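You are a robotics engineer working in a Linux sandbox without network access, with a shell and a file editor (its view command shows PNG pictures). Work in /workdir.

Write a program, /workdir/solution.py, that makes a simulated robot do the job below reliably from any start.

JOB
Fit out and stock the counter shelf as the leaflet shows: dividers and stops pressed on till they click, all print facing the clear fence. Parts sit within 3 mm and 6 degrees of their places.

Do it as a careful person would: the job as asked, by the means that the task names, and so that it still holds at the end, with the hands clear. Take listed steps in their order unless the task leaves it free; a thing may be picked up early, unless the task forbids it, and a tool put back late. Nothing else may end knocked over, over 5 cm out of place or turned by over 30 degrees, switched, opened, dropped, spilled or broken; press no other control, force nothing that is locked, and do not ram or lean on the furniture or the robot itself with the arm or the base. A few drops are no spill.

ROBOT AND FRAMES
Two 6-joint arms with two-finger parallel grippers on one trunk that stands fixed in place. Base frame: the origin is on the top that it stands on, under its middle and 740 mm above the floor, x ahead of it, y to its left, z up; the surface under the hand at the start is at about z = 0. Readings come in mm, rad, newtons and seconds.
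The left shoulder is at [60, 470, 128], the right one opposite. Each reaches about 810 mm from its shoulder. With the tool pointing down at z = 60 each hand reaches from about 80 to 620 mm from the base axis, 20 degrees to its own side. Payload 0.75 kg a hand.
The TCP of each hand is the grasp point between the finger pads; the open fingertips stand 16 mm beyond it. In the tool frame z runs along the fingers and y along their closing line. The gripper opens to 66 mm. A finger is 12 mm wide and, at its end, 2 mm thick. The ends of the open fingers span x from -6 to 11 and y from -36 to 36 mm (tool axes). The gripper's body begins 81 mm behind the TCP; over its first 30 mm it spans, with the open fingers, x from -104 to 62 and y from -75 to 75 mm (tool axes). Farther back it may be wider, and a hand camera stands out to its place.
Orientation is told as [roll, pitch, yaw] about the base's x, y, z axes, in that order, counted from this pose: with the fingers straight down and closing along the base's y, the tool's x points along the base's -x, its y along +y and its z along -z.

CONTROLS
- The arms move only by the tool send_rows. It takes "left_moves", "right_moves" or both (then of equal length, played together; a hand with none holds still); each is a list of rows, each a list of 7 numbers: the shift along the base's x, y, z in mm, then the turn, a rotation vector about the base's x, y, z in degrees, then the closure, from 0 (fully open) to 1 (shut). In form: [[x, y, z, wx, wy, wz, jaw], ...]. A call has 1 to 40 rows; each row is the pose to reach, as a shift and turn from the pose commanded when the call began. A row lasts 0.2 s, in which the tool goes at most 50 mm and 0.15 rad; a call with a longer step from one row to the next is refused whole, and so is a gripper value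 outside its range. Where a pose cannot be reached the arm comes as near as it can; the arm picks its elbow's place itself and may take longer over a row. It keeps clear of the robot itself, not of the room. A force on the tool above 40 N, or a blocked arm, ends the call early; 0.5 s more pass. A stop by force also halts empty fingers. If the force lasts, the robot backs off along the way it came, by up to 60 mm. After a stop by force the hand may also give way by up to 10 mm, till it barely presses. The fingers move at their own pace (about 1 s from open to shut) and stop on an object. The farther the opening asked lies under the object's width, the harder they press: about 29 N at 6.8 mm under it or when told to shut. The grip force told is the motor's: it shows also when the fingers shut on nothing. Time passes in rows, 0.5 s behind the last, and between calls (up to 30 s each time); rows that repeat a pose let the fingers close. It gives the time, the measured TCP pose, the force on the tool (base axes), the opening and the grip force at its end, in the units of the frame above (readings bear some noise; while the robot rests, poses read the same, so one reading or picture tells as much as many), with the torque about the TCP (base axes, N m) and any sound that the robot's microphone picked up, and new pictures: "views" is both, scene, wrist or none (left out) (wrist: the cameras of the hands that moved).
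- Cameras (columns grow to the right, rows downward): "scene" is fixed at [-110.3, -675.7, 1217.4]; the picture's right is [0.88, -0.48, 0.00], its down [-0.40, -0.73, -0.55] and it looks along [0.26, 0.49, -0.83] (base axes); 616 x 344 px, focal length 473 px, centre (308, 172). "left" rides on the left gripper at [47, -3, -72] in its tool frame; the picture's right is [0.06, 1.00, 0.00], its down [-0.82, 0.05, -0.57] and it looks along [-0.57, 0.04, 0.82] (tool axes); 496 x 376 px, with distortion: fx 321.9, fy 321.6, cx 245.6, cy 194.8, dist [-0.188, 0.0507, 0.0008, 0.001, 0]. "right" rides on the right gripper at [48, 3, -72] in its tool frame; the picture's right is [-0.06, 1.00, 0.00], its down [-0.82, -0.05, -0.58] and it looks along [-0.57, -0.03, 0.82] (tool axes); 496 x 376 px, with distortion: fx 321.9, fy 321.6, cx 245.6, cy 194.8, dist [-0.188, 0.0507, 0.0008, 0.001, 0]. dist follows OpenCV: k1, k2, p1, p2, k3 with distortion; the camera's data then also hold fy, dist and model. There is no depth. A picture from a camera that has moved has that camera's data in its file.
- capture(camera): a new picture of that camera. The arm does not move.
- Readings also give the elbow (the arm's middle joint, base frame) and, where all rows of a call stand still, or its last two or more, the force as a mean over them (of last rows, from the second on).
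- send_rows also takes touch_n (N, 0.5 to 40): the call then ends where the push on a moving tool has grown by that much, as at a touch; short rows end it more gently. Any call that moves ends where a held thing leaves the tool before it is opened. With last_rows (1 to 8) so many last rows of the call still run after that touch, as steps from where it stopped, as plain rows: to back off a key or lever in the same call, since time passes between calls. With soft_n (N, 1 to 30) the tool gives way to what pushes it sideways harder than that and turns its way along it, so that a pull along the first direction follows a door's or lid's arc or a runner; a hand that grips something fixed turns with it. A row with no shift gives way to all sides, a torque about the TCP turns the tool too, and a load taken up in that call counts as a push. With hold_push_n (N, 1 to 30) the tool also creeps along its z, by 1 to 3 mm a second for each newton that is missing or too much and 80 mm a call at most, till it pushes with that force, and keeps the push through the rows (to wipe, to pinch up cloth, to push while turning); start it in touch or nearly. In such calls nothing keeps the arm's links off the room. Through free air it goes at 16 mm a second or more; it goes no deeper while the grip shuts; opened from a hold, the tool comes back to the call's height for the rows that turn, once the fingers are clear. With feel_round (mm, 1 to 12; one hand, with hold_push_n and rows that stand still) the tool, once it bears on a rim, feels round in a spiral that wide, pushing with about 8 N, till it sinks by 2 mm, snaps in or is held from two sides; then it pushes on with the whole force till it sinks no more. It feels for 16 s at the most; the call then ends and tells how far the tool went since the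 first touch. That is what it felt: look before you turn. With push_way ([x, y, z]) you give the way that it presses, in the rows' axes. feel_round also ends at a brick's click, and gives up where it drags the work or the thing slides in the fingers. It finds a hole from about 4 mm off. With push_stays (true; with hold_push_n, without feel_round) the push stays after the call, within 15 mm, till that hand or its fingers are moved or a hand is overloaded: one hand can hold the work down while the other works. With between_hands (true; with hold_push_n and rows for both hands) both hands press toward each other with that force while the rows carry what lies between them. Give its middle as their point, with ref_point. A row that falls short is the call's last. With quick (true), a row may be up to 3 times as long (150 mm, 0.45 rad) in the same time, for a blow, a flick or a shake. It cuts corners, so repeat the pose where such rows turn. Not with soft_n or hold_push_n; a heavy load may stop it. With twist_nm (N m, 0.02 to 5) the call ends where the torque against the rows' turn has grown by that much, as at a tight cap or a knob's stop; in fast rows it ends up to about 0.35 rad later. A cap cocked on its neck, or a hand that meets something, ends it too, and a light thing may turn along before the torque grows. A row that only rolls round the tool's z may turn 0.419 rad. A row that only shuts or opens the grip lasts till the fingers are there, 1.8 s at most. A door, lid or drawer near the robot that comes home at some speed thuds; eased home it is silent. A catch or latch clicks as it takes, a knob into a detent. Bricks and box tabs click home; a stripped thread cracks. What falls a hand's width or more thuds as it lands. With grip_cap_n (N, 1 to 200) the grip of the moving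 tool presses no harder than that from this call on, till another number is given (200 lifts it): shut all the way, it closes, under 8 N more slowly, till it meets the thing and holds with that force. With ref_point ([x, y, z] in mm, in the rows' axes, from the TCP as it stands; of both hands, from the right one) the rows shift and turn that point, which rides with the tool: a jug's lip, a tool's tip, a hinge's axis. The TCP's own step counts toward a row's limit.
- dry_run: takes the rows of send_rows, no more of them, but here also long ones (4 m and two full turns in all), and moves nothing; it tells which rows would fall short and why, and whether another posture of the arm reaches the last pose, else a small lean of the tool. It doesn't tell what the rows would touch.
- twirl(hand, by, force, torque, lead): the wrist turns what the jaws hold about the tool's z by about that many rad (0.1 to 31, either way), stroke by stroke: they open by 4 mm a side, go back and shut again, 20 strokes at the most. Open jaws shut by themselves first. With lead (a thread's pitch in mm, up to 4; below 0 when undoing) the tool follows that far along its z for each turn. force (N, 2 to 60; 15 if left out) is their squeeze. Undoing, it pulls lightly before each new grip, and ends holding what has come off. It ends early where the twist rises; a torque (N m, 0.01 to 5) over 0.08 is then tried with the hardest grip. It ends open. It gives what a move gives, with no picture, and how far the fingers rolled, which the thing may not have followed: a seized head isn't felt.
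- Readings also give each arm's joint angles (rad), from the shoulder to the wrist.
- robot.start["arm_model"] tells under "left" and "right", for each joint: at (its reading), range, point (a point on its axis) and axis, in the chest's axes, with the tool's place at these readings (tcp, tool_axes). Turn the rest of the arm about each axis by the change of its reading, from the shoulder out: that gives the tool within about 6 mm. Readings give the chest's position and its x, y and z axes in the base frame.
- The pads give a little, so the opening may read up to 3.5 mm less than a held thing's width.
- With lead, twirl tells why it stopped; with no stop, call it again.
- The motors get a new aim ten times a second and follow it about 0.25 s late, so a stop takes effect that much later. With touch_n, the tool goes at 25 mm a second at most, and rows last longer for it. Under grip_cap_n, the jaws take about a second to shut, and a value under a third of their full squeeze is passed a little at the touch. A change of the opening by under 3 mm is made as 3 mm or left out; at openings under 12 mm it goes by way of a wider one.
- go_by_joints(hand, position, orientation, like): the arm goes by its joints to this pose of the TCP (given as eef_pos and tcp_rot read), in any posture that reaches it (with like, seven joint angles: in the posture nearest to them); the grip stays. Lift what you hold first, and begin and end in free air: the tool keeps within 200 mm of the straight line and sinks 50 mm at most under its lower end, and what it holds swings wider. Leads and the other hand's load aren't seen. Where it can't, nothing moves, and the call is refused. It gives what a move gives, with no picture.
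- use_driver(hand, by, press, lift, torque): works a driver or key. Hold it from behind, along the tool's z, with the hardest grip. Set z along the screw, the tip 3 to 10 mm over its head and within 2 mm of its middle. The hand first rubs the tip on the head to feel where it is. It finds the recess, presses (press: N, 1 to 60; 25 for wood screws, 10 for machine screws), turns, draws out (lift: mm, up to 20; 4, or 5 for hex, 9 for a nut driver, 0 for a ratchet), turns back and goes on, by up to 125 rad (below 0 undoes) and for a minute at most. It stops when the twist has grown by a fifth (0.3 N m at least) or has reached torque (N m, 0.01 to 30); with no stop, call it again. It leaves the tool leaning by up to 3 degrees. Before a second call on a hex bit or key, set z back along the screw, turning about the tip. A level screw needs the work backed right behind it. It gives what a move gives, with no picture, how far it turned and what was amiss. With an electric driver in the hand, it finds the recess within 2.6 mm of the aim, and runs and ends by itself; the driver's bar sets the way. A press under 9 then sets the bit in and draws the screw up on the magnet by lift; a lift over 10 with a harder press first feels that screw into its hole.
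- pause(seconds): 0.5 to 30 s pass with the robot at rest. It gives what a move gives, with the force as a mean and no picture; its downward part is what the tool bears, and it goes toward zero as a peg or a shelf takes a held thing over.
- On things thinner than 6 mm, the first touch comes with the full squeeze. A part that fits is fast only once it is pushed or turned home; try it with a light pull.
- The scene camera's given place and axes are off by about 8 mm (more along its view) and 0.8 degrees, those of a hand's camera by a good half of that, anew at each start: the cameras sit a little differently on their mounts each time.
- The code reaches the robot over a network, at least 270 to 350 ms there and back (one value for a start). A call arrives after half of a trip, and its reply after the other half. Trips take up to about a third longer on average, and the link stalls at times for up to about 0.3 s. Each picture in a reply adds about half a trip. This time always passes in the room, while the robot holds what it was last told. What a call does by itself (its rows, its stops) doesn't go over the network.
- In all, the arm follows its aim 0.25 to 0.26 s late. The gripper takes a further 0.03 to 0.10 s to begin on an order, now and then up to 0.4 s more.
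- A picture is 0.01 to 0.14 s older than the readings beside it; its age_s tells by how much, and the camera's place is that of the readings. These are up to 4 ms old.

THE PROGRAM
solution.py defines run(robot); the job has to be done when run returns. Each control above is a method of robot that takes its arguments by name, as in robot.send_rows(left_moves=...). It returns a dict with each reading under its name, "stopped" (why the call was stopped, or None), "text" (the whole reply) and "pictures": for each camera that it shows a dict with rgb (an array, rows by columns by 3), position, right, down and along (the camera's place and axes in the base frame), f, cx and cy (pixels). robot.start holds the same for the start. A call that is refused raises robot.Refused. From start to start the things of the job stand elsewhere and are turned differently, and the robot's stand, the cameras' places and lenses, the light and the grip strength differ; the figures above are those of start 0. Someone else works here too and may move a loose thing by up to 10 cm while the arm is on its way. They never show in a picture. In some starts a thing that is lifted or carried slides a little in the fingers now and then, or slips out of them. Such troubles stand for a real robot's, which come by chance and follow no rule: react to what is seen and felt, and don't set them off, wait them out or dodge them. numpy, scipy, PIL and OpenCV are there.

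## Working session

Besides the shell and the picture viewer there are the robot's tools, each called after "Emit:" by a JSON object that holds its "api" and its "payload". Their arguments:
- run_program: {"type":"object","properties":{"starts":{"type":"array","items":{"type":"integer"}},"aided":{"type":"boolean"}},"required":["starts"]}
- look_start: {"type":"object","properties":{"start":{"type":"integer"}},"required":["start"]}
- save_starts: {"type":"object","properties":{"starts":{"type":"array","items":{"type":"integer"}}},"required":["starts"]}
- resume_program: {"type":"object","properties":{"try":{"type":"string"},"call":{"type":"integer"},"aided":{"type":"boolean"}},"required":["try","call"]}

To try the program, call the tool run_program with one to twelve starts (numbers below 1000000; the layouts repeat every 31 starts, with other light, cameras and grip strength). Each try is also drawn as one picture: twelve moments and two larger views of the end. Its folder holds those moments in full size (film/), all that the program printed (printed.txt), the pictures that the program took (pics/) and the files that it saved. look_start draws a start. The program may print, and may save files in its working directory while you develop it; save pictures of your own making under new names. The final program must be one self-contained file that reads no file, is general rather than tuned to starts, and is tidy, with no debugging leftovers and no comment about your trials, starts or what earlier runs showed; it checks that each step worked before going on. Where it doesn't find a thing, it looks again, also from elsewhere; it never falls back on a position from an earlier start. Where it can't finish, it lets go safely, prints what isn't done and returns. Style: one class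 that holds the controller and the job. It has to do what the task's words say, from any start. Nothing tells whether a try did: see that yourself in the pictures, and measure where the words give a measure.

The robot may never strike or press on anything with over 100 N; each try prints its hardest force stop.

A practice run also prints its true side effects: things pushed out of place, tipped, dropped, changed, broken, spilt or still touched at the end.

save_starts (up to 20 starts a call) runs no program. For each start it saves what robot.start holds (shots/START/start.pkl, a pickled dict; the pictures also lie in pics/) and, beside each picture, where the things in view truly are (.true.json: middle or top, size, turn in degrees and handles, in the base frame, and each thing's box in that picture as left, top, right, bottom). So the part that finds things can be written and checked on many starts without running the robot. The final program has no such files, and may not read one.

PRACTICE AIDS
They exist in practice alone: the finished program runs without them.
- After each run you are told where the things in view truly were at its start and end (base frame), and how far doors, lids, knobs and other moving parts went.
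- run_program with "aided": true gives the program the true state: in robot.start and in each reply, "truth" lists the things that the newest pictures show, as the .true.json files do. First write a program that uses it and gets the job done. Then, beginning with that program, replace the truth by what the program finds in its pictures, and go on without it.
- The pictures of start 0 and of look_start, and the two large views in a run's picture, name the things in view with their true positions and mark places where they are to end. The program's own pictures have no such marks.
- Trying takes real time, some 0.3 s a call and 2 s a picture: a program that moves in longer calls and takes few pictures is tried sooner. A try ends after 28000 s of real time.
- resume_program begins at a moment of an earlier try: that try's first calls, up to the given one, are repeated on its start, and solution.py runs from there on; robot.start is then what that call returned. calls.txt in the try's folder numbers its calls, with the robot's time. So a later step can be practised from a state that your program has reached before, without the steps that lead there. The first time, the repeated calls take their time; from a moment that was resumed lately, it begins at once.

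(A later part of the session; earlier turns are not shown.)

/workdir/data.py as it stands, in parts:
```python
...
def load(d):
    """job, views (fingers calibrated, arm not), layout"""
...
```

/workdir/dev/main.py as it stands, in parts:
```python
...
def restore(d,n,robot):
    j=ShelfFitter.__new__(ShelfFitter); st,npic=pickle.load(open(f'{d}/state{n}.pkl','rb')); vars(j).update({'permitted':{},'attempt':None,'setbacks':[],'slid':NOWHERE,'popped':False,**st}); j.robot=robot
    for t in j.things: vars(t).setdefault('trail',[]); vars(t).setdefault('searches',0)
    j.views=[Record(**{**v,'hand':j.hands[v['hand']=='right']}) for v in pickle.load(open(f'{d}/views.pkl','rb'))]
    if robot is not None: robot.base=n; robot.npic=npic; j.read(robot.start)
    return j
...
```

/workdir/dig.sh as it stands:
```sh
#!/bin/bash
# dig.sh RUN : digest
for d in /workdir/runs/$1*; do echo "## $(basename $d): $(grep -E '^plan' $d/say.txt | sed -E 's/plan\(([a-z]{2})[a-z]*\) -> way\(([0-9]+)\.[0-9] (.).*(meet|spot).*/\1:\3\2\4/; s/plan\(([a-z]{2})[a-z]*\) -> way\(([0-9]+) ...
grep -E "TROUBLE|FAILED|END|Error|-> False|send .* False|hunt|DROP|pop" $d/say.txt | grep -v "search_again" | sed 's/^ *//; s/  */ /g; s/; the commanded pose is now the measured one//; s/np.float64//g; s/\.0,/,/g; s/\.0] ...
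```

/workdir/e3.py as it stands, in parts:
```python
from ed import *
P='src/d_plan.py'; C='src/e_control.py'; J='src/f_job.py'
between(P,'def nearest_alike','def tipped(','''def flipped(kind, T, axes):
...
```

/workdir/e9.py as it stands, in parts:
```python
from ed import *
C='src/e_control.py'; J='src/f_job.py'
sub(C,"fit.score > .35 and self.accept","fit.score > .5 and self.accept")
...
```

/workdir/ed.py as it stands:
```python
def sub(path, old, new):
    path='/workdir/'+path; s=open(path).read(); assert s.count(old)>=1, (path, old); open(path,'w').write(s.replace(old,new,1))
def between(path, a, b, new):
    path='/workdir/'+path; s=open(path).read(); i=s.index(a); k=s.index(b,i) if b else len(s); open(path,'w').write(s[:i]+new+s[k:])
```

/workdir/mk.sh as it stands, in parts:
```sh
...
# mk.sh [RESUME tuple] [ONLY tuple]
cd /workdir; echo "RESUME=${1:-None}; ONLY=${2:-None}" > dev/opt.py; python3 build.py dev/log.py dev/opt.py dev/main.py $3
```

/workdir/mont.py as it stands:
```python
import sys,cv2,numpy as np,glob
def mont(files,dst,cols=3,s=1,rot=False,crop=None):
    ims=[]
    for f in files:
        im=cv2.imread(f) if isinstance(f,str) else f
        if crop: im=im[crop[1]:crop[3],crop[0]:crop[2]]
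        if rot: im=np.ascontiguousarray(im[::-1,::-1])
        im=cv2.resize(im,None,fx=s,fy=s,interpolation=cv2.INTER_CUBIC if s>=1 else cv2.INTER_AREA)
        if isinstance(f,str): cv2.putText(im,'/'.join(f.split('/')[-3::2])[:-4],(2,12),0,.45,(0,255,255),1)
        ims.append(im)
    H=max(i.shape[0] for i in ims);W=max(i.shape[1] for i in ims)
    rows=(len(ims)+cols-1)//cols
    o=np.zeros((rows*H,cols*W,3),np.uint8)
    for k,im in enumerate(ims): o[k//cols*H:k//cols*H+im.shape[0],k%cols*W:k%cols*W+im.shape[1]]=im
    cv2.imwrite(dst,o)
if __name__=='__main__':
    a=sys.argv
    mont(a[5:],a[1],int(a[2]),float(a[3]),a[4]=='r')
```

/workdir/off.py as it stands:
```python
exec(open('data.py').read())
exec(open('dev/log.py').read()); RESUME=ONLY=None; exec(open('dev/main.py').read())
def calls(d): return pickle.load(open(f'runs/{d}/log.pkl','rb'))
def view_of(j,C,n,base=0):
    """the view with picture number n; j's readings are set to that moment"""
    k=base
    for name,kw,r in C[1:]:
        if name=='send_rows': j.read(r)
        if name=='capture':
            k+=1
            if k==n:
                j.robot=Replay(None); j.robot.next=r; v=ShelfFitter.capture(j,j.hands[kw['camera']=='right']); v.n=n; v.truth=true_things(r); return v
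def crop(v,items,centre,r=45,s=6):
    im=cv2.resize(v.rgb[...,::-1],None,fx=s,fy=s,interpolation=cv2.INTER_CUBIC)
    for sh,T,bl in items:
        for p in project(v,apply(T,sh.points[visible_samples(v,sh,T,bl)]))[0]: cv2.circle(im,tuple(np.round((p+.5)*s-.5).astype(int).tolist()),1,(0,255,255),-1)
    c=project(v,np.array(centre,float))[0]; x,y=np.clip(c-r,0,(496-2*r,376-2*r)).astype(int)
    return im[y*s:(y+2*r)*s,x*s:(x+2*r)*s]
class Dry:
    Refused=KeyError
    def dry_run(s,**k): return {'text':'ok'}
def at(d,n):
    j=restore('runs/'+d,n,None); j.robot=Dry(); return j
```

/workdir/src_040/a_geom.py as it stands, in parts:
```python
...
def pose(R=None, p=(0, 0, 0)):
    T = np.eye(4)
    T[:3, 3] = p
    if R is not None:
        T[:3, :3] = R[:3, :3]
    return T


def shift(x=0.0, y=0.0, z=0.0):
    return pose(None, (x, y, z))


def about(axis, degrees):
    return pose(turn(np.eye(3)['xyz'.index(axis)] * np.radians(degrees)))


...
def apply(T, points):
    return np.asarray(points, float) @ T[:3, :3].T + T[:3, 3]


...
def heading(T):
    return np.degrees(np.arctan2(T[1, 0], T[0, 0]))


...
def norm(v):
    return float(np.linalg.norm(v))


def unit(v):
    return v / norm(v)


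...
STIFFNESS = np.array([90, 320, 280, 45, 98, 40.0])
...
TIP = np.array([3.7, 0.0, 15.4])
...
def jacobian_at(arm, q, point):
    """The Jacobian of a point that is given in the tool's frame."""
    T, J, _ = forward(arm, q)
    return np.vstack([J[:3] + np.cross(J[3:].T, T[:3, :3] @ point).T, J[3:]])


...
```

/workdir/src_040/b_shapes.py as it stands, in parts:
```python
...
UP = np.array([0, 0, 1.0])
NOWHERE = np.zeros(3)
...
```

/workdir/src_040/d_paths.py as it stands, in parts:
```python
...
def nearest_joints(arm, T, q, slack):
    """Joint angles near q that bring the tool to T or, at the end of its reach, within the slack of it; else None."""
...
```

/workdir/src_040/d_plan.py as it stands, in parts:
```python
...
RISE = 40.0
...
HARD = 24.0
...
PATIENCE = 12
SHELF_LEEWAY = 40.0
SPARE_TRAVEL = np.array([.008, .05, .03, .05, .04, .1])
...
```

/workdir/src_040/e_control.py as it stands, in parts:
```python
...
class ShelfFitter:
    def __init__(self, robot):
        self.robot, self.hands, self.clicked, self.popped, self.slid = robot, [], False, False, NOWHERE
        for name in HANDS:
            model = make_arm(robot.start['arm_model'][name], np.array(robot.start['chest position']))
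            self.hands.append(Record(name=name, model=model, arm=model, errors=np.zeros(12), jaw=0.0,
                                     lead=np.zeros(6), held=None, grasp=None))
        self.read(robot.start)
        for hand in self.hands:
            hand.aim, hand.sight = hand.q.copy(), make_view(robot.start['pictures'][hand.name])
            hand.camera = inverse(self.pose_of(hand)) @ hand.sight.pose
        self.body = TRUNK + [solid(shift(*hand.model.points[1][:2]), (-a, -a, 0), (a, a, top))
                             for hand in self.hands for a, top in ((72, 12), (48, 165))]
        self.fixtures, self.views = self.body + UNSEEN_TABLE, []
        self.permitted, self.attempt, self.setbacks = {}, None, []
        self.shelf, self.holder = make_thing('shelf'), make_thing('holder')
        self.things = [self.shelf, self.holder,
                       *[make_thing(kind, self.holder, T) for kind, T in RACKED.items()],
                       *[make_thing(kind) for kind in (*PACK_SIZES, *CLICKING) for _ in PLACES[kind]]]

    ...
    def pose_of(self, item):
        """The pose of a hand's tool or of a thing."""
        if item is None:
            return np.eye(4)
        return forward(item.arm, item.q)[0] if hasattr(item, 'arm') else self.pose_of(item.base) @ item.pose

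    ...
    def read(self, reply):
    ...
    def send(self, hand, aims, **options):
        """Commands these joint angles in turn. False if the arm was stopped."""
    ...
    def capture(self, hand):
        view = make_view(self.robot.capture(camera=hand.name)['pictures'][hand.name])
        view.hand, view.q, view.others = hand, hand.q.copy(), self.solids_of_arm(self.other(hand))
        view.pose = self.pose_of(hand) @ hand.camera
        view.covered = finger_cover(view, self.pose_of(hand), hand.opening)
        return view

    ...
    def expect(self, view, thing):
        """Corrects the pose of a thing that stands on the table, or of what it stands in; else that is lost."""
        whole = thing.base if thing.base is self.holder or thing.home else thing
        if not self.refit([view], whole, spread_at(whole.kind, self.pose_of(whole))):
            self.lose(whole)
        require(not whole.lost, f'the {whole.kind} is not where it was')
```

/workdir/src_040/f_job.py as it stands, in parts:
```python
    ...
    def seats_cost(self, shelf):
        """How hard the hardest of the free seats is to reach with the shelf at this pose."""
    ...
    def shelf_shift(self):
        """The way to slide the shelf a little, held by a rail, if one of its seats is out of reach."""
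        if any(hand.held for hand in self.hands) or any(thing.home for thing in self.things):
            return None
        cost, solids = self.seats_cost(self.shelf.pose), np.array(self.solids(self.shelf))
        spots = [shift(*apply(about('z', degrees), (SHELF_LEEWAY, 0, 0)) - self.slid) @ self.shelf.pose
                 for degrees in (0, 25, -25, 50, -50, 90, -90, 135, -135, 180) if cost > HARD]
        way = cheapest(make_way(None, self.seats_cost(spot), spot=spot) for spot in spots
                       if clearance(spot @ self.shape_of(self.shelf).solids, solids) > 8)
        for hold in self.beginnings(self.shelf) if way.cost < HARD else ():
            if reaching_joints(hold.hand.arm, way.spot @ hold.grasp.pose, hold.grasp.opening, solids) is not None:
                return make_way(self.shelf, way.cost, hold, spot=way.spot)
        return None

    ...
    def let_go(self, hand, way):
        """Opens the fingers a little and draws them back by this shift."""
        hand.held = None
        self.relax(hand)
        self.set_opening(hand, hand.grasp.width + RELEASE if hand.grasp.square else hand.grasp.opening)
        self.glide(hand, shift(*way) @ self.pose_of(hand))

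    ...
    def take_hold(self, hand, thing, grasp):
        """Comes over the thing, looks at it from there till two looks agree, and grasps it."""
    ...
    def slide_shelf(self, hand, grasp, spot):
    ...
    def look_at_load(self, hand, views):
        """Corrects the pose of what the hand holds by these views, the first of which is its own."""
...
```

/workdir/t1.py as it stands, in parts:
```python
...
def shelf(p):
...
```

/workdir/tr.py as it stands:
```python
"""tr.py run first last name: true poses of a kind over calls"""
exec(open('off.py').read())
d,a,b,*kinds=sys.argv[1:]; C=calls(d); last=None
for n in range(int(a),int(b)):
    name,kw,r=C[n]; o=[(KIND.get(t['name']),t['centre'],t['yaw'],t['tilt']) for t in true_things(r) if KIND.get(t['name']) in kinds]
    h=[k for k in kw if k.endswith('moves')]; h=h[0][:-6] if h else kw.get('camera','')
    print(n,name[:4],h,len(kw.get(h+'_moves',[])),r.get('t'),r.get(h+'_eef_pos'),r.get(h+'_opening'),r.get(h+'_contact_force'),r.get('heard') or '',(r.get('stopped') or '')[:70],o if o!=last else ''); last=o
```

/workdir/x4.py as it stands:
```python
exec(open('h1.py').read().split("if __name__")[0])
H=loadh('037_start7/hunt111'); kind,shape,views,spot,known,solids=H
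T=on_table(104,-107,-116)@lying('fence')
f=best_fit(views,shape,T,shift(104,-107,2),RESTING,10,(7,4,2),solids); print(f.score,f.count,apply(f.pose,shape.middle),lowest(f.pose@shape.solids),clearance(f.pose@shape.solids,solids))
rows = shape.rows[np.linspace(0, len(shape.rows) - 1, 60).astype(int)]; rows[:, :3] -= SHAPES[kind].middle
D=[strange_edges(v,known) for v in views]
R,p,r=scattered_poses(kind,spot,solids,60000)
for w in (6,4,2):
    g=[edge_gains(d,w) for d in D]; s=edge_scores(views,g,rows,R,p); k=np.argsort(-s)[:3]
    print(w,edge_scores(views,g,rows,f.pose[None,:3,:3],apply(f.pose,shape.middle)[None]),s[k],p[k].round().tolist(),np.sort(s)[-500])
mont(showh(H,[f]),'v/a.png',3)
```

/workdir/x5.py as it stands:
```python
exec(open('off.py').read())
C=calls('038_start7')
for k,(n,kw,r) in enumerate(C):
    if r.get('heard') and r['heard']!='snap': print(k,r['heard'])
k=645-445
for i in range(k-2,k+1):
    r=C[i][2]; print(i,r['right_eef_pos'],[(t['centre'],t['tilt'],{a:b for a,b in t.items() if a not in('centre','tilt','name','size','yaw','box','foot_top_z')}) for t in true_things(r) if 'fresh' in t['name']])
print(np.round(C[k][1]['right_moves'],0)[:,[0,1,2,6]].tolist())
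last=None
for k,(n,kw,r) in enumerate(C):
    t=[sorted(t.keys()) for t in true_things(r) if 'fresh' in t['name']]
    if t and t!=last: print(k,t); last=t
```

```bash
cd /workdir; cat dev/probe.py dev/x4.py dev/x5.py dev/x6.py | cut -c1-220 | head -90; grep -l "" runs/0*/printed.txt | head -0; for d in runs/0[012]*; do if grep -q -i "row" $d/printed.txt 2>/dev/null; then echo $d $(wc -c < $d/printed.txt); fi; done; cat runs/*/say.txt | grep -i "would\|falls short\|itself" | cut -c1-260 | sort | uniq | head -10
```

```text
def run(robot):
    rec=Rec(robot); j=ShelfFitter(rec)
    for h in j.hands.values(): j.park(h)
    h=j.right; s=-1
    j.travel(h,tool_pose((200,-160,250),70)); S=forward(h.model,h.aim)[0]
    def dry(Ts):
        rows=[[*map(float,np.r_[d[:3],np.degrees(d[3:])]),0.0] for d in [difference(T,S) for T in Ts]]
        return rec.dry_run(**{h.name+'_moves':rows})
    P=lambda t,r,z: tool_pose((60+r*np.cos(np.radians(t)),s*(470-r*np.sin(np.radians(t))),z),-s*t)
    for t in (79,84,88,95,105,120,140):
        for r,z in ((330,200),(440,60)): say(t,r,dry([P(t,r,z)])['text'])
    for t in (84,95,120):
        T=P(t,300,250)
        try:
            r=rec.go_by_joints(hand='right',position=T[:3,3].tolist(),orientation=Rotation.from_matrix((T@DOWN)[:3,:3]).as_euler('xyz').tolist()); say(t,r['right_joint angles'],r['right_eef_pos'],r['text'][-300:])
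        except robot.Refused as e: say(t,'refused',e)
def run(robot):
    import re
    j=ShelfFitter(robot); out=[]; rng=np.random.default_rng(1)
    for h in j.hands: j.park(h)
    t0=time.time()
    for n in range(700):
        h=j.hands[n%2]; s=SIDE[h.name]
        mode=n//2%2
        yaw=rng.uniform(-180,180); pitch=rng.choice([0,0,0,15,-15,30,-30]); z=rng.choice([20,60,100,180])
        if mode==0:
            a=rng.uniform(-40,80); d=np.array([np.cos(np.radians(a)),-s*np.sin(np.radians(a)),0]); o=np.array([60,s*470,z]); p0,p1=o+300*d,o+60*d
        else:
            y=s*rng.uniform(-100,300); p0,p1=np.array([260,y,z]),np.array([-40,y,z])
        T0=tool_pose(p0,yaw,pitch); q=natural_joints(h.model,T0)
        if q is None: continue
        start=forward(h.model,h.aim)[0]
        qs=list(np.linspace(h.q,q,5)[1:]); Ts=[forward(h.model,x)[0] for x in qs]+[tool_pose(p0+(p1-p0)*k,yaw,pitch) for k in np.linspace(0,1,31)[1:]]
        rows=[[*map(float,np.r_[e[:3],np.degrees(e[3:])]),0.] for e in [difference(T,start) for T in Ts]]
        try: r=robot.dry_run(**{h.name+'_moves':rows})
        except robot.Refused as e: say('refused',e); continue
        out.append((h.name,mode,q,Ts,r['text']))
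        if len(out)<4: say(r['text'][:1500],list(r))
    say(len(out),time.time()-t0); pickle.dump((out,[h.model for h in j.hands]),open('dry.pkl','wb'))
def run(robot):
    j=ShelfFitter(robot)
    for h in j.hands: j.park(h)
    h=j.hands[1]; s=-1
    def dry(Ts):
        start=forward(h.model,h.aim)[0]
        rows=[[*map(float,np.r_[e[:3],np.degrees(e[3:])]),0.] for e in [difference(T,start) for T in Ts]]
        try: return robot.dry_run(right_moves=rows)['text']
        except robot.Refused as e: return 'refused '+str(e)
    for r,z in ((280,200),(340,60)):
      for q0 in (-2.2,-1.6,-1.3,1.3,1.36,1.45,1.57,1.7,1.9,2.2):
        T=tool_pose((60+r*np.cos(q0),-470+r*np.sin(q0),z),np.degrees(q0)); say(r,z,q0,dry([T]))
    for p in ((75,-27,60),(100,-36,60),(150,-54,60)):
        for yaw in (0,90,180): say(p,yaw,dry([tool_pose(p,yaw)]))
    for q0 in (1.3,1.45,1.57,1.7):
        p=[60+300*np.cos(q0),-470+300*np.sin(q0),220.]
        try: r=robot.go_by_joints(hand='right',position=[float(x) for x in p],orientation=[0,0,float(q0)]); say(q0,r['right_joint angles'],r['right_eef_pos'],r['stopped'])
        except robot.Refused as e: say(q0,'refused',e)
def tell(self, hand, what):
    rel=inverse(self.shelf.pose@PLACES[hand.held.kind][0])@self.pose_of(hand.held); a=SHAPES[hand.held.kind].high[0]
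    say('     ',what,apply(rel,(-a,0,0)),apply(rel,(a,0,0)), hand.force)
def bear(self, hand, goal, point, force):
    J = jacobian_at(hand.arm, hand.q, apply(hand.held.pose,point))
    error = difference(goal@shift(*point), self.pose_of(hand.held)@shift(*point))[[0, 1, 5]]
    W = np.array([1,1,100.])
    trim = np.r_[0, 0, 0, np.linalg.lstsq(J[[0, 1, 5], 3:]*W[:,None], .7*error*W, rcond=.05)[0]]
    self.send(hand, [hand.aim + trim - J[2] * (force - hand.force[2]) / 1000 / STIFFNESS] * 2)
    tell(self,hand,'bear')
N=[0]
def enter_(self, hand, seat, witness):
    thing, entry = hand.held, HOLDS[hand.held.kind].entry
    self.measure(hand, witness)
    corner = np.array([SHAPES[thing.kind].high[0],0,0])
    def tipped(side, x): return seat @ shift(*side*corner) @ shift(x * side) @ about('y', 2.5 * side) @ shift(*-side*corner)
    def fold(side):
        q=solve_joints(hand.arm,self.over(hand,tipped(side,-4),entry),hand.q); return 9 if q is None else q[2]
    side=min((1,-1),key=fold); say('   side',side,fold(1),fold(-1))
    self.glide(hand, self.over(hand, tipped(side,-4), entry + 4), 6)
    self.settle(hand, self.over(hand, tipped(side,-4), entry + 3), apply(thing.pose, side*corner))
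    tell(self,hand,'settled')
    for y in (0,0,0,0,1,-1,1,-1,2,-2):
        if apply(inverse(self.shelf.pose@seat)@self.pose_of(thing),side*corner)[2] < entry - 4: break
        bear(self, hand, self.shelf.pose @ shift(0,y) @ tipped(side,-4), side*corner, 6)
    self.glide(hand, self.over(hand, tipped(side,3), entry - 6), 3); tell(self,hand,'wall')
    self.glide(hand, self.over(hand, seat@shift(2*side), entry - 9), 3); tell(self,hand,'level')
    self.measure(hand, witness and self.capture(witness.hand)); tell(self,hand,'RESULT')
    self.send(hand,[hand.q+hand.lead]) 
    self.glide(hand, shift(z=16)@self.pose_of(hand), 6)
    return False
ShelfFitter.enter=enter_
ShelfFitter.recover=lambda s: 1/0
runs/004_start0 12605
runs/018_start4 1221
runs/027_start3 2116
(100, -36, 60) 0 right hand would fall short: row 1 (row 1: the arm would meet the robot's body; short by 111.0 mm and 0.0 rad; no clear posture reaches the last pose from here; it does with the tool turned by [0.0, 0.524, 0.017] rad about the base axes)
(100, -36, 60) 180 right hand would fall short: row 1 (row 1: the arm would meet the robot's body; short by 107.0 mm and 0.576 rad; no clear posture reaches the last pose from here; it does with the tool turned by [0.0, 0.524, -0.017] rad about the base axes)
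(100, -36, 60) 90 right hand would fall short: row 1 (row 1: the arm would meet the robot's body; short by 102.0 mm and 0.279 rad; no clear posture reaches the last pose from here; it does with the tool turned by [0.0, 0.524, 0.0] rad about the base axes)
(150, -54, 60) 0 right hand would fall short: row 1 (row 1: the arm would meet the robot's body; short by 18.0 mm and 0.0 rad; no clear posture reaches the last pose from here; it does with the tool turned by [-0.192, 0.192, 0.0] rad about the base axes)
(150, -54, 60) 180 right hand would fall short: row 1 (row 1: the arm would meet the robot's body; short by 11.0 mm and 0.07 rad; no clear posture reaches the last pose from here; it does with the tool turned by [0.262, 0.0, 0.0] rad about the base axes)
(150, -54, 60) 90 right hand would fall short: row 1 (row 1: the arm would meet the robot's body; short by 8.0 mm and 0.017 rad; no clear posture reaches the last pose from here; it does with the tool turned by [-0.192, 0.192, 0.0] rad about the base axes)
(75, -27, 60) 0 right hand would fall short: row 1 (row 1: the arm would meet the robot's body; short by 152.0 mm and 0.0 rad; no clear posture reaches the last pose from here; it does with the tool turned by [0.0, 0.524, 0.017] rad about the base axes)
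(75, -27, 60) 180 right hand would fall short: row 1 (row 1: the arm would meet the robot's body; short by 149.0 mm and 0.75 rad; no clear posture reaches the last pose from here; it does with the tool turned by [0.0, 0.524, -0.017] rad about the base axes)
(75, -27, 60) 90 right hand would fall short: row 1 (row 1: the arm would meet the robot's body; short by 143.0 mm and 0.367 rad; no clear posture reaches the last pose from here; it does with the tool turned by [0.0, 0.524, 0.0] rad about the base axes)
105 330 right hand would fall short: row 1 (row 1: the arm would meet the robot's body; short by 163.0 mm and 0.436 rad; no clear posture reaches the last pose from here)
```

```bash
cd /workdir; f=$(grep -l "(100, -36, 60) 0" runs/*/say.txt); echo $f; cut -c1-230 $f | sed 's/right hand would fall short: row 1 (row 1://; s/no clear posture reaches the last pose from here/NCP/; s/the arm would meet the robot.s body/BODY/' | head -34; f=$(grep -l "^105 330" runs/*/say.txt); cut -c1-230 $f | sed 's/right hand would fall short: row 1 (row 1://; s/no clear posture reaches the last pose from here/NCP/; s/the arm would meet the robot.s body/BODY/' | head -20; python3 - <<'E'
exec(open('/workdir/off.py').read())
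import glob
for f in sorted(glob.glob('shots/*/start.pkl'))[:0]: print(f)
P=pickle.load(open('shelfposes.pkl','rb')); print(type(P), str(P)[:300])
E
```

```text
runs/030_start24/say.txt
280 200 -2.2  BODY; short by 259.0 mm and 1.187 rad; NCP)
280 200 -1.6  BODY; short by 144.0 mm and 0.593 rad; NCP)
280 200 -1.3  BODY; short by 59.0 mm and 0.244 rad; NCP; it does with the tool turned by [-0.07, 0.244, 0.0] rad
280 200 1.3 every row is in reach
280 200 1.36 every row is in reach
280 200 1.45  BODY; short by 38.0 mm and 0.14 rad; NCP; it does with the tool turned by [-0.157, 0.209, 0.0] rad
280 200 1.57  BODY; short by 80.0 mm and 0.279 rad; NCP; it does with the tool turned by [0.0, 0.524, 0.0] rad a
280 200 1.7  BODY; short by 121.0 mm and 0.436 rad; NCP)
280 200 1.9  BODY; short by 173.0 mm and 0.646 rad; NCP)
280 200 2.2  BODY; short by 231.0 mm and 0.96 rad; NCP)
340 60 -2.2  BODY; short by 342.0 mm and 1.274 rad; NCP)
340 60 -1.6  BODY; short by 203.0 mm and 0.663 rad; NCP)
340 60 -1.3  BODY; short by 89.0 mm and 0.279 rad; NCP; it does with the tool turned by [-0.14, 0.506, 0.0] rad 
340 60 1.3 every row is in reach
340 60 1.36  BODY; short by 6.0 mm and 0.017 rad; NCP; it does with the tool turned by [-0.14, 0.227, 0.0] rad a
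340 60 1.45  BODY; short by 58.0 mm and 0.175 rad; NCP; it does with the tool turned by [0.035, 0.262, 0.0] rad 
340 60 1.57  BODY; short by 118.0 mm and 0.332 rad; NCP; it does with the tool turned by [0.0, 0.524, 0.0] rad a
340 60 1.7  BODY; short by 172.0 mm and 0.506 rad; NCP)
340 60 1.9  BODY; short by 235.0 mm and 0.75 rad; NCP)
340 60 2.2  BODY; short by 305.0 mm and 1.065 rad; NCP)
(75, -27, 60) 0  BODY; short by 152.0 mm and 0.0 rad; NCP; it does with the tool turned by [0.0, 0.524, 0.017] r
(75, -27, 60) 90  BODY; short by 143.0 mm and 0.367 rad; NCP; it does with the tool turned by [0.0, 0.524, 0.0] 
(75, -27, 60) 180  BODY; short by 149.0 mm and 0.75 rad; NCP; it does with the tool turned by [0.0, 0.524, -0.01
(100, -36, 60) 0  BODY; short by 111.0 mm and 0.0 rad; NCP; it does with the tool turned by [0.0, 0.524, 0.017] 
(100, -36, 60) 90  BODY; short by 102.0 mm and 0.279 rad; NCP; it does with the tool turned by [0.0, 0.524, 0.0]
(100, -36, 60) 180  BODY; short by 107.0 mm and 0.576 rad; NCP; it does with the tool turned by [0.0, 0.524, -0.
(150, -54, 60) 0  BODY; short by 18.0 mm and 0.0 rad; NCP; it does with the tool turned by [-0.192, 0.192, 0.0] 
(150, -54, 60) 90  BODY; short by 8.0 mm and 0.017 rad; NCP; it does with the tool turned by [-0.192, 0.192, 0.0
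(150, -54, 60) 180  BODY; short by 11.0 mm and 0.07 rad; NCP; it does with the tool turned by [0.262, 0.0, 0.0] 
1.3 [1.292, -0.194, 0.0, 1.815, 0.002, 1.524, -0.003] [142.3, -182.2, 219.0] None
1.45 refused it found no way there; nothing moved
1.57 refused it found no way there; nothing moved
1.7 refused it found no way there; nothing moved
79 330  BODY; short by 15.0 mm and 0.035 rad; NCP; it does with the tool turned by [-0.14, 0.209, 0.0] rad about
79 440  BODY; short by 50.0 mm and 0.035 rad; NCP; it does with the tool turned by [-0.14, 0.209, 0.0] rad about
84 330  BODY; short by 46.0 mm and 0.105 rad; NCP; it does with the tool turned by [0.035, 0.262, 0.0] rad about
84 440  BODY; short by 116.0 mm and 0.122 rad; NCP; it does with the tool turned by [-0.332, 0.401, 0.0] rad abo
88 330  BODY; short by 68.0 mm and 0.157 rad; NCP; it does with the tool turned by [0.017, 0.524, 0.0] rad about
88 440  BODY; short by 150.0 mm and 0.175 rad; NCP; it does with the tool turned by [0.017, 0.524, 0.0] rad abou
95 330  BODY; short by 108.0 mm and 0.279 rad; NCP)
95 440  BODY; short by 195.0 mm and 0.297 rad; NCP)
105 330  BODY; short by 163.0 mm and 0.436 rad; NCP)
105 440  BODY; short by 255.0 mm and 0.471 rad; NCP)
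120 330  BODY; short by 241.0 mm and 0.681 rad; NCP)
120 440  BODY; short by 339.0 mm and 0.716 rad; NCP)
140 330  BODY; short by 335.0 mm and 0.995 rad; NCP)
140 440  BODY; short by 440.0 mm and 1.047 rad; NCP)
84 refused it found no way there; nothing moved
95 refused it found no way there; nothing moved
120 refused it found no way there; nothing moved
<class 'list'> [(13, 'left', {'stopped': None, 'text': 'taken', 't': 6.8, 'left_eef_pos': [209.9, 47.1, 252.6], 'left_tcp_rot': [-0.012, 0.058, -1.035], 'left_contact_force': [-0.8, 5.1, -2.7], 'left_mean force': [-1.5, 4.13, -2.64], 'left_moment': [0.0, -0.03, 0.08], 'left_opening': 66.0, 'left_grip_force': 0.0, 
```

```bash
cd /workdir; python3 - <<'E'
from ed import *
between('src/f_job.py','    def slide_shelf(','    def look_at_load(','''    def slide_shelf(self, hand, grasp, spot):
        """Draws the shelf toward the spot by a rail, harder till it moves, and bears some of its weight meanwhile."""
        self.take_hold(hand, self.shelf, grasp)
        start, before, force = self.pose_of(hand), self.shelf.pose[:3, 3], 10
        way, gone = (spot[:3, 3] - before) * (1, 1, 0), 0.0
        for _ in range(20):
            q = nearest_joints(hand.arm, shift(*gone * unit(way)) @ start, hand.q, np.inf)
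            push = force * unit(way) + 7 * UP
            if not self.send(hand, [q + hand.lead + push @ jacobian_at(hand.arm, q, TIP)[:3] / 1000 / STIFFNESS] * 2):
                break
            last, gone = gone, (self.pose_of(hand) - start)[:3, 3] @ unit(way)
            force += 2.5 * (gone - last < 3)
            if gone > norm(way) - 4 or force > 33:
                break
        self.shelf.pose = shift(*gone * unit(way)) @ self.shelf.pose
        self.let_go(hand, UP * RISE)
        self.slid = self.slid + gone * unit(way)
        self.expect(self.capture(hand), self.shelf)

''')
E
cat > z5.py <<'E'
exec(open('off.py').read())
for d,n in (('041_start20',103),('041_start28',106),('041_start28',122)):
    j=at(d,n); S=j.shelf.pose; print(d,S[:2,3],heading(S),j.seats_cost(S))
    for r in (32,40,45): print(r,[(a,round(j.seats_cost(shift(*apply(about('z',a+heading(S)),(r,0,0)))@S),1)) for a in (0,20,-20,40,-40)])
E
python3 z5.py
```

```text
041_start20 [ 228.1 -111.2] -13.900775588348642 48.0
32 [(0, 48.0), (20, np.float64(17.8)), (-20, 48.0), (40, np.float64(18.1)), (-40, 48.0)]
40 [(0, np.float64(13.8)), (20, np.float64(10.1)), (-20, 48.0), (40, np.float64(10.0)), (-40, 48.0)]
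45 [(0, np.float64(10.3)), (20, np.float64(9.0)), (-20, np.float64(21.1)), (40, np.float64(9.0)), (-40, 48.0)]
041_start28 [236.6 -46.3] -11.585017222818957 48.0
32 [(0, np.float64(5.5)), (20, np.float64(5.4)), (-20, np.float64(7.2)), (40, np.float64(5.4)), (-40, np.float64(10.3))]
40 [(0, np.float64(4.1)), (20, np.float64(4.0)), (-20, np.float64(5.9)), (40, np.float64(4.0)), (-40, np.float64(9.1))]
45 [(0, np.float64(3.9)), (20, np.float64(2.8)), (-20, np.float64(5.4)), (40, np.float64(2.8)), (-40, np.float64(9.0))]
041_start28 [223.8 -98.2] -10.31611101670726 48.0
32 [(0, 48.0), (20, 48.0), (-20, 48.0), (40, 48.0), (-40, 48.0)]
40 [(0, np.float64(17.1)), (20, np.float64(12.8)), (-20, 48.0), (40, np.float64(14.2)), (-40, 48.0)]
45 [(0, np.float64(12.0)), (20, np.float64(9.5)), (-20, 48.0), (40, np.float64(10.0)), (-40, 48.0)]
```

```bash
cd /workdir; python3 - <<'E'
from ed import *
sub('src/f_job.py',"""        start, before, force = self.pose_of(hand), self.shelf.pose[:3, 3], 10
        way, gone = (spot[:3, 3] - before) * (1, 1, 0), 0.0
""","""        self.shelf.trail.append(self.shelf.pose)
        start, way, gone, force = self.pose_of(hand), (spot - self.shelf.pose)[:3, 3] * (1, 1, 0), 0.0, 10
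""")
sub('src/f_job.py',"        self.slid = self.slid + gone * unit(way)\n","")
sub('src/f_job.py',"        self.shelf.trail.append(self.shelf.pose)\n","        self.unslid.append(self.shelf.pose)\n")
sub('src/f_job.py',"""        spots = [shift(*apply(about('z', degrees), (SHELF_LEEWAY, 0, 0)) - self.slid) @ self.shelf.pose
                 for degrees in (0, 25, -25, 50, -50, 90, -90, 135, -135, 180) if cost > HARD]
""","""        spots = [[*self.unslid, self.shelf.pose][0] @ shift(*apply(about('z', degrees), (SHELF_LEEWAY, 0, 0)))
                 for degrees in (0, 20, -20, 180, 160, -160, 60, -60, 120, -120) if cost > HARD]
""")
sub('src/d_plan.py','SHELF_LEEWAY = 40.0','SHELF_LEEWAY = 45.0')
sub('src/e_control.py',"self.clicked, self.popped, self.slid = robot, [], False, False, NOWHERE","self.clicked, self.popped, self.unslid = robot, [], False, False, []")
sub('dev/main.py',"'slid':NOWHERE,","'unslid':[],")
E
./mk.sh "('041_start20',103)" "('stop','divider')"
```

```text
2395 lines
```

Emit:
{"api": "resume_program", "payload": {"try": "041_start20", "call": 103, "aided": true}}

```text
start 20: the program ran to its end; ended at 880 s after 326 calls; force stops 0; side effects: none; picture: runs/042_start20/film.png
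truly, at the start (base frame, mm): counter shelf middle [232.0, -112.0, 19.0], turned -14.0 degrees; front fence middle [456.0, -316.0, 25.0], turned -96.0 degrees; header board middle [503.0, -321.0, 76.0], turned -96.0 degrees; dish bar pack middle [159.0, -307.0, 34.0], turned 134.0 degrees; freshener pack middle [218.0, -413.0, 45.0], turned -153.0 degrees; rose soap pack middle [318.0, -284.0, 38.0], turned 147.0 degrees; lane divider middle [420.0, 98.0, 28.0], turned -119.0 degrees; lane divider middle [178.0, 155.0, 28.0], turned -84.0 degrees; lane divider middle [316.0, 200.0, 28.0], turned -77.0 degrees; lane divider middle [324.0, 251.0, 28.0], turned -81.0 degrees; back stop middle [442.0, 214.0, 6.0], turned 134.0 degrees; back stop middle [327.0, 89.0, 6.0], turned -5.0 degrees; panel holder middle [480.0, -318.0, 13.0], turned -96.0 degrees; figure three tile middle [395.0, 393.0, 35.0], turned -90.0 degrees; figure four tile middle [325.0, 417.0, 35.0], turned -90.0 degrees; counter shelf leaflet middle [622.0, 104.0, 133.0], turned -85.0 degrees
truly, at the end (base frame, mm): counter shelf middle [281.0, -110.0, 19.0], turned -14.0 degrees; front fence middle [456.0, -316.0, 25.0], turned -96.0 degrees; header board middle [503.0, -321.0, 76.0], turned -96.0 degrees; dish bar pack middle [159.0, -307.0, 34.0], turned 134.0 degrees; freshener pack middle [218.0, -413.0, 45.0], turned -153.0 degrees; rose soap pack middle [318.0, -284.0, 38.0], turned 147.0 degrees; lane divider middle [258.0, -104.0, 46.0], turned -14.0 degrees; lane divider middle [324.0, -121.0, 46.0], turned -14.0 degrees; lane divider middle [410.0, -143.0, 46.0], turned -15.0 degrees; lane divider middle [152.0, -78.0, 46.0], turned 166.0 degrees; back stop middle [205.0, -90.0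, 39.0], turned -14.0 degrees; back stop middle [291.0, -112.0, 39.0], turned -14.0 degrees; back stop middle [367.0, -131.0, 39.0], turned -14.0 degrees; figure five tile middle [325.0, 465.0, 35.0], turned -90.0 degrees; figure nine tile middle [395.0, 489.0, 35.0], turned -90.0 degrees; figure one tile middle [395.0, 441.0, 35.0], turned -90.0 degrees
Not done: 1 x fence, 1 x green, 1 x blue, 1 x red, 1 x header.
```

```bash
cd /workdir; ./dig.sh 042; python3 tr.py 042_start20 8 32 shelf | cut -c1-160
```

```text
## 042_start20: st:r9S st:l8H st:l8H st:l8H di:l14 di:l8S di:r0 di:l2 di:l5 
push_home(left [-134 0 18] view78) -> False
END {'fence': 1, 'green': 1, 'blue': 1, 'red': 1, 'header': 1} 327 99 880.1
8 send right 2 269.8 [209.2, -102.4, 32.7] 5.9 [0.3, 0.9, 4.5]   [('shelf', [232.0, -112.0, 19.0], -14.0, 0)]
9 send right 2 271.0 [209.1, -102.4, 32.9] 5.9 [-8.9, -0.3, 3.5]   
10 send right 2 272.2 [209.1, -102.5, 32.9] 5.9 [-13.6, -4.4, 1.3]   
11 send right 2 273.4 [209.1, -102.5, 33.0] 5.9 [-15.4, -1.4, 2.4]   
12 send right 2 274.6 [211.0, -102.6, 33.3] 5.9 [-15.8, -2.7, 1.8]   [('shelf', [234.0, -112.0, 19.0], -14.0, 0)]
13 send right 2 275.8 [211.5, -102.6, 33.4] 5.9 [-19.3, -5.6, 5.1]   [('shelf', [235.0, -112.0, 19.0], -14.0, 0)]
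14 send right 2 277.0 [221.0, -102.6, 33.7] 5.9 [-13.8, 0.4, -6.3]   [('shelf', [245.0, -112.0, 19.0], -14.0, 0)]
15 send right 2 278.2 [234.3, -103.6, 33.8] 5.9 [-15.1, -4.0, -0.7]   [('shelf', [258.0, -113.0, 19.0], -14.0, 0)]
16 send right 2 279.4 [243.6, -101.6, 34.0] 5.9 [-14.2, -1.5, -3.3]   [('shelf', [267.0, -111.0, 19.0], -14.0, 0)]
17 send right 2 280.6 [254.7, -100.4, 34.2] 5.9 [-15.8, -5.6, 4.6]   [('shelf', [278.0, -110.0, 19.0], -14.0, 0)]
18 send right 1 281.7 [257.9, -100.6, 34.0] 5.9 [3.7, 3.0, 1.5]   [('shelf', [281.0, -110.0, 19.0], -14.0, 0)]
19 send right 2 283.1 [256.1, -101.5, 33.8] 15.9 [1.7, 0.3, 0.3]   
20 send right 5 284.9 [254.7, -101.8, 71.4] 15.9 [-0.1, 0.6, -2.1]   
21 capt right 0 None None None None   
22 send right 16 293.6 [336.6, -517.6, 332.6] 15.9 [0.4, 0.7, -1.5]   
23 send left 18 298.1 [221.8, 79.4, 51.1] 66.0 [0.9, -0.2, 1.2]   
24 send left 2 299.6 [221.6, 79.5, 49.7] 50.1 [0.6, 1.3, 1.2]   
25 capt left 0 None None None None   
26 send left 2 301.4 [226.1, 77.9, 48.4] 50.1 [-0.7, -0.2, 0.9]   
27 send left 2 302.8 [225.3, 79.3, 45.9] 50.1 [1.0, -0.2, 1.1]   
28 capt left 0 None None None None   
29 send left 5 305.2 [224.9, 79.1, 18.1] 50.1 [-0.2, -0.2, 0.3]   
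30 send left 2 306.8 [224.5, 80.5, 17.2] 30.9 [0.1, 0.3, 0.1]   
31 send left 2 308.0 [224.4, 80.5, 17.1] 30.9 [-0.5, 0.2, 2.7]   
```

```bash
cd /workdir; python3 - <<'E'
from ed import *
sub('src/f_job.py',"""            force += 2.5 * (gone - last < 3)
            if gone > norm(way) - 4 or force > 33:""","""            force += .4 * (5 - (gone - last))
            if gone > norm(way) - 5 or force > 33:""")
sub('src/f_job.py',"        for _ in range(20):\n            q = nearest_joints(hand.arm, shift(*gone","        for _ in range(30):\n            q = nearest_joints(hand.arm, shift(*gone")
E
sed -n '/== fence/,$p' runs/041_start16/say.txt | cut -c1-140 | head -120
```

```text
== fence #440
plan(fence) -> way(15.0 rightg(x95 c5.5) > leftg(x-55 c1.5) meet)
pick_up(right fence g(x95 c5.5)) #440 t874 r657
  refit holder v98r 0.72/151 [0.9 1.7 0.8] [-1.1  0.2 -0.2] 
  refit holder v99r 0.72/146 [ 0.2  0.3 -0.2] [-0.2  0.2 -0. ] 
hand_over(right ?) #452 t902 r669
  refit fence v100r 0.58/27 [ 0.9 -0.8  0. ] [-0.1  0.1 -0.4] 
  refit fence v101l 0.76/92 [ -3.8   3.4 -10.8] [-4.7  1.2  0.5] 
  refit fence v102l 0.76/61 [-0.4  8.9 -9.5] [-0.8  0.2 -0.3] 
insert(left [  0 -64  18]) #466 t928 r684
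  refit shelf v103l 0.74/224 [-1.1 -0.7 -1.5] [ 0.2 -0.1 -0.1] 
  refit fence v103l 0.58/44 [-0.1  0.2 -0. ] [-0.1  0.1 -0.2] 
  measure None [ -1.8 -64.3  75.9] [-0.5 -1.   0. ] true [ 15.3 -64.8  87. ] yaw 0 tilt 2
  glide 1 [-1.2  0.2 19.9] yaw 0.07 F [ 0.4 -0.1  0.9]
  refit shelf v105l 0.73/193 [-0.1 -0.3  0.7] [-0.1  0.3 -0. ] 
  register(view104 shelf) -> True 0.64/1686
  refit fence v105l 0.56/144 [  1.4   1.1 -20.5] [ 1.5 -2.4  0.1] 
  measure view104 [ -2.9 -65.4  31.6] [1.6 2.8 0.2] true [ 16.  -65.5  64. ] yaw 0 tilt 3
    glide 1 [ 0.9 -1.4 11.9] yaw -0.26 F [-2.4  3.3 -0.8]
    settle 6 [-0.1  0.1 12.4] yaw 0.14 F [-0.2  0.4  0. ]
    glide 1 [ 1.4 -0.2  6.7] yaw -0.38 F [ 0.5 -0.9  1.5]
    press (7, 0) [-1.6 -3.4  0.6] yaw -0.60 F [-0.6 -0.7  0.2]
  enter(left [  0 -64  18] 0) -> True
    glide 1 [-1.2 -1.4 -3.2] yaw 0.07 F [ 0.5 -1.2  0.2]
    refit shelf v107l 0.65/212 [-0.2 -0.2  0.3] [-0.  -0.2  0.1] 
    register(view106 shelf) -> True 0.65/1604
    refit fence v107l 0.61/140 [ 0.1 -0.1 -0.2] [-0.4 -0.4  0. ] 
    measure view106 [ -1.5 -65.2  31.4] [ 0.7  0.5 -0. ] true [ 16.  -64.1  65. ] yaw 0 tilt 2
  push_home(left [  0 -64  18] view104) -> True
    register(view108 shelf) -> True 0.71/292
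    register(view109 shelf) -> True 0.66/1602
    refit fence v108l 0.71/147 [1.1 0.1 3.2] [-1.7  1.1  0.1] 
  sits_right(fence [  0 -64  18] ) -> False [-0.3  0.8  3.2] true [ 14.6 -64.1  40. ] yaw 0 tilt 2
  TROUBLE the fence does not sit right
recover() #490 t966 r714
== fence #490
plan(fence) -> way(0.0 leftg(x0 c0.0) > leftg(x0 c0.0))
pick_up(left fence g(x0 c0.0)) #490 t966 r720
  refit fence v110l 0.88/87 [ 1.2 -1.5  2.3] [ 4.  -3.6 -0.1] 
  refit fence v111l 0.93/89 [ 0.3  0.1 -0.3] [ 1.3 -1.4 -0. ] 
insert(left [  0 -64  18]) #500 t996 r731
  refit shelf v112l 0.67/475 [ 2.8 -0.3 -1.2] [-0.3 -0.1 -0.2] 
  refit fence v112l 0.73/72 [-0.3 -0.3 -0.7] [-0.4  0.4 -0.2] 
  measure None [  3.6 -64.3  78.3] [ 0.1 -0.4  0.4] true [ 17.4 -64.1  80. ] yaw 0 tilt 8
  glide 1 [ 1.3 -0.9 21.4] yaw -0.24 F [-0.4 -1.6  1. ]
  refit shelf v114l 0.61/331 [-0.1 -0.   0.6] [-0.1 -0.   0.3] 
  register(view113 shelf) -> True 0.61/1690
  refit fence v114l 0.59/167 [0.5 0.6 0.1] [-5.4  6.2 -0.2] 
  measure view113 [ -0.7 -65.3  53.5] [-0.8 -8.3 -0.6] true [ 13.2 -65.5  55. ] yaw -1 tilt 7
    glide 1 [-1.5 -1.5 13.4] yaw 0.19 F [-1.9  5.1 -0.3]
    settle 5 [-0.   0.5 13.1] yaw 0.09 F [-1.1  2.   0.4]
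    glide 1 [ 0.3  3.2 10.4] yaw 0.22 F [-0.6 -0.8 11.4]
    press (7, 0) [ 0.1  3.1 10.4] yaw 0.20 F [ 0.3 -2.2  8.5]
    press (7, 2) [-1.2 -0.5  5.4] yaw 0.27 F [ 0.5 -0.8  1.3]
  enter(left [  0 -64  18] 0) -> True
    glide 1 [-1.2 -0.3  5. ] yaw 0.19 F [-0.9  3.6 12.3]
    refit shelf v116l 0.66/282 [0.5 0.2 0.3] [-0.1  0.1 -0. ] 
    register(view115 shelf) -> True 0.66/1598
    refit fence v116l 0.72/129 [-0.4 -0.7 -1.4] [-1.8  1.2 -0.1] 
    measure view115 [  0.1 -64.3  38.3] [ 1.1 -2.1  0.2] true [ 14.6 -64.1  40. ] yaw 0 tilt 2
  push_home(left [  0 -64  18] view113) -> False
  glide 1 [-1.4 -2.7 13.4] yaw 0.06 F [-0.8  4.5 -1. ]
  refit shelf v118l 0.58/284 [ 0.2 -0.5 -1.2] [-0.1  0.1 -0.2] 
  register(view117 shelf) -> True 0.64/1625
  refit fence v118l 0.51/159 [-0.1 -0.1 -1.4] [-1.1  0.3  0.3] 
  measure view117 [ -1.3 -67.3  48. ] [ 0.9 -0.7  0.5] true [ 13.2 -67.   50. ] yaw 0 tilt 1
    glide 1 [-4.5 -0.2 17.3] yaw -0.10 F [-1.   5.  -0.4]
    settle 1 [-3.5  0.2 17.5] yaw -0.13 F [-1.1  3.5 -1. ]
    glide 1 [-2.   2.8 12. ] yaw 0.10 F [ 1.1 -0.3  3.6]
    press (7, 0) [-1.8  0.5  8.5] yaw 0.56 F [ 0.7 -0.7  2.8]
    glide 1 [-0.5 -0.3  6.5] yaw -0.01 F [-0.1  4.6  1.3]
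    glide 1 [3.9 0.  3. ] yaw -0.16 F [ 1.3 -4.2  2.3]
  enter(left [  0 -64  18] 1) -> True
    glide 1 [4.3 0.2 2.9] yaw -0.37 F [ 0.3 -2.7  6.8]
    refit shelf v120l 0.63/316 [-0.6  0.4  1.4] [-0.1 -0.2  0.1] 
    register(view119 shelf) -> True 0.66/1596
    refit fence v120l 0.71/119 [ 0.2 -0.3  1.7] [-1.6  1.1  0.6] 
    measure view119 [  3.9 -63.   38.4] [ 1.4 -2.2  0.1] true [ 18.8 -64.   40. ] yaw -1 tilt 3
  push_home(left [  0 -64  18] view117) -> False
  glide 1 [ 0.1 -4.4 12. ] yaw 0.00 F [-1.2  4.4 -0.7]
  refit shelf v122l 0.66/315 [-0.1  0.5  0.6] [-0.2 -0.1  0.1] 
  register(view121 shelf) -> True 0.63/1620
  refit fence v122l 0.63/171 [-0.1  0.  -0.2] [-0.3  0.2 -0.5] 
  measure view121 [  0.3 -68.   46.4] [-0.5 -0.1 -0.6] true [ 15.3 -69.   48. ] yaw -1 tilt 3
    glide 1 [ 4.7  0.3 15.7] yaw -0.35 F [ 0.2  0.1 -2.1]
    settle 7 [ 4.1  0.1 17.5] yaw -0.04 F [ 1.5 -2.8 -1.1]
    glide 1 [ 5.2  1.2 13.5] yaw 0.19 F [ 1.1 -0.2  0.6]
    press (7, 0) [ 4.5  0.1 11.5] yaw 0.31 F [0.8 0.  2.8]
    press (7, 2) [ 4.7 -0.2  9.1] yaw 0.47 F [ 1.1 -1.   1.3]
    glide 1 [-0.2 -1.1  8.3] yaw -0.30 F [ 0.1 -5.2  1.3]
    glide 1 [-1.6  0.4  8. ] yaw -0.27 F [-1.3  3.2  7.6]
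  enter(left [  0 -64  18] -1) -> True
    glide 1 [-2.4  2.   2.9] yaw 0.26 F [-1.   3.9 13.3]
    refit shelf v124l 0.64/283 [ 0.3 -0.3 -0.6] [ 0.1 -0.1 -0.1] 
    register(view123 shelf) -> True 0.66/1582
    refit fence v124l 0.77/113 [-0.2 -0.4 -0.4] [-2.   1.4 -0.1] 
    measure view123 [ -1.8 -62.5  38.1] [ 1.5 -2.3  0.3] true [ 12.4 -63.4  40. ] yaw 0 tilt 3
  push_home(left [  0 -64  18] view121) -> False
  glide 1 [-5.5 -0.5  9.1] yaw 0.01 F [-0.1  3.1  0.1]
  refit shelf v126l 0.63/298 [ 1.4 -0.7 -0.7] [-0.5 -0.4 -0.4] 
  register(view125 shelf) -> True 0.64/1585
  refit fence v126l 0.69/113 [-0.2 -0.1 -1.4] [-1.1  0.5  0.2] 
  measure view125 [ -4.2 -65.7  44.1] [-0.6 -0.6  0.6] true [  9.6 -66.3  46. ] yaw 0 tilt 4
    glide 1 [ 1.3 -2.6 11.4] yaw 0.38 F [-1.   4.5 -0.9]
    settle 8 [-0.4 -0.8 11. ] yaw 0.27 F [-0.3 -0.5 -0.2]
    glide 1 [0.5 1.8 9. ] yaw 0.09 F [-0.2 -0.5  3.1]
    press (7, 0) [0.2 1.1 8.2] yaw 0.11 F [0.5 0.3 2.8]
    press (7, 2) [0.5 0.5 4.7] yaw 0.20 F [ 2.3 -2.2  1.8]
  enter(left [  0 -64  18] 0) -> True
    glide 1 [0.1 0.9 3.4] yaw 0.02 F [ 0.3 -2.  10.7]
    refit shelf v128l 0.64/302 [-1.1  0.6  1.1] [0.1 0.2 0.4] 
    register(view127 shelf) -> True 0.66/1538
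    refit fence v128l 0.75/111 [-0.1 -0.4  0.9] [-2.   1.7  0.6] 
    measure view127 [ -0.5 -61.7  38.2] [ 1.3 -2.4  0.3] true [ 13.8 -63.4  40. ] yaw 0 tilt 4
  push_home(left [  0 -64  18] view125) -> False
  glide 1 [-2.4 -2.5 13.8] yaw 0.00 F [-1.2  4.8  0.2]
  refit shelf v130l 0.59/292 [-0.4  0.2  0.5] [-0.3 -0.2 -0. ] 
  register(view129 shelf) -> True 0.63/1625
  refit fence v130l 0.48/155 [-0.4  0.   1.1] [-0.2  2.  -0. ] 
  measure view129 [ -2.3 -66.1  50. ] [-2.9 -1.4 -0.1] true [ 12.5 -67.7  50. ] yaw -1 tilt 6
```

```bash
cd /workdir; python3 mont.py v/a.png 3 1 n runs/041_start16/v{98,100,101,102,103,104,105,108,109}.jpg; python3 tr.py 041_start16 450 468 fence | cut -c1-170
```

```text
450 send right 2 898.9 [454.5, -292.9, 44.7] 2.8 [0.4, -0.5, 2.1]   [('fence', [456.0, -190.0, 25.0], -90.0, 0)]
451 send right 2 900.1 [454.5, -292.9, 44.7] 2.8 [0.0, -0.4, 3.2]   
452 send right 6 902.1 [454.2, -292.7, 81.4] 2.8 [-0.4, -0.4, -2.1]   [('fence', [455.0, -189.0, 62.0], -90.0, 1)]
453 send right 13 905.8 [227.7, -18.6, 155.5] 2.8 [-0.1, 0.6, -0.1]   [('fence', [226.0, 79.0, 126.0], -89.0, 6)]
454 capt right 0 None None None None   
455 send left 2 907.6 [322.7, 520.5, 341.7] 13.8 [1.3, -0.2, 0.6]   [('fence', [226.0, 79.0, 125.0], -89.0, 6)]
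456 send left 14 911.3 [238.4, 154.0, 207.3] 13.8 [0.9, -0.1, 1.0]   [('fence', [226.0, 79.0, 124.0], -89.0, 6)]
457 capt left 0 None None None None   
458 send left 5 913.9 [232.7, 160.4, 165.3] 13.8 [1.1, -3.2, -0.5]   [('fence', [225.0, 79.0, 123.0], -89.0, 6)]
459 capt left 0 None None None None   
460 send left 7 917.0 [231.6, 164.8, 120.3] 13.8 [-0.7, -1.1, 0.7]   
461 send left 2 918.5 [232.0, 164.8, 119.5] 2.9 [0.2, 0.1, 2.1]   [('fence', [225.0, 79.0, 122.0], -89.0, 7)]
462 send left 2 919.8 [232.0, 164.8, 119.3] 2.9 [0.3, -0.4, 1.4]   
463 send right 1 920.8 [227.6, -19.3, 152.4] 2.9 [-1.7, -1.9, 0.1]   [('fence', [225.0, 79.0, 121.0], -89.0, 7)]
464 send right 2 922.2 [229.5, -20.2, 151.4] 13.9 [0.2, -1.0, -0.5]   [('fence', [225.0, 79.0, 121.0], -89.0, 6)]
465 send right 5 924.1 [229.8, -27.0, 190.5] 13.9 [-1.1, 0.3, -1.6]   
466 send right 16 928.2 [338.4, -519.0, 338.5] 13.9 [2.6, 0.4, 3.2]   [('fence', [225.0, 80.0, 120.0], -89.0, 6)]
467 send left 12 931.5 [271.0, 101.4, 97.7] 2.8 [-0.2, -1.1, 1.3]   [('fence', [207.0, 40.0, 87.0], -136.0, 2)][ WARN:0@0.018] global loadsave.cpp:275 findDecoder imread_('runs/041_start16/v109.jpg'): can't open/read file: check file path/integrity
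Traceback (most recent call last):
  File "/workdir/mont.py", line 18, in <module>
    mont(a[5:],a[1],int(a[2]),float(a[3]),a[4]=='r')
    ~~~~^^^^^^^^^^^^^^^^^^^^^^^^^^^^^^^^^^^^^^^^^^^^
  File "/workdir/mont.py", line 8, in mont
    im=cv2.resize(im,None,fx=s,fy=s,interpolation=cv2.INTER_CUBIC if s>=1 else cv2.INTER_AREA)
cv2.error: OpenCV(4.12.0) /io/opencv/modules/imgproc/src/resize.cpp:4208: error: (-215:Assertion failed) !ssize.empty() in function 'resize'
```

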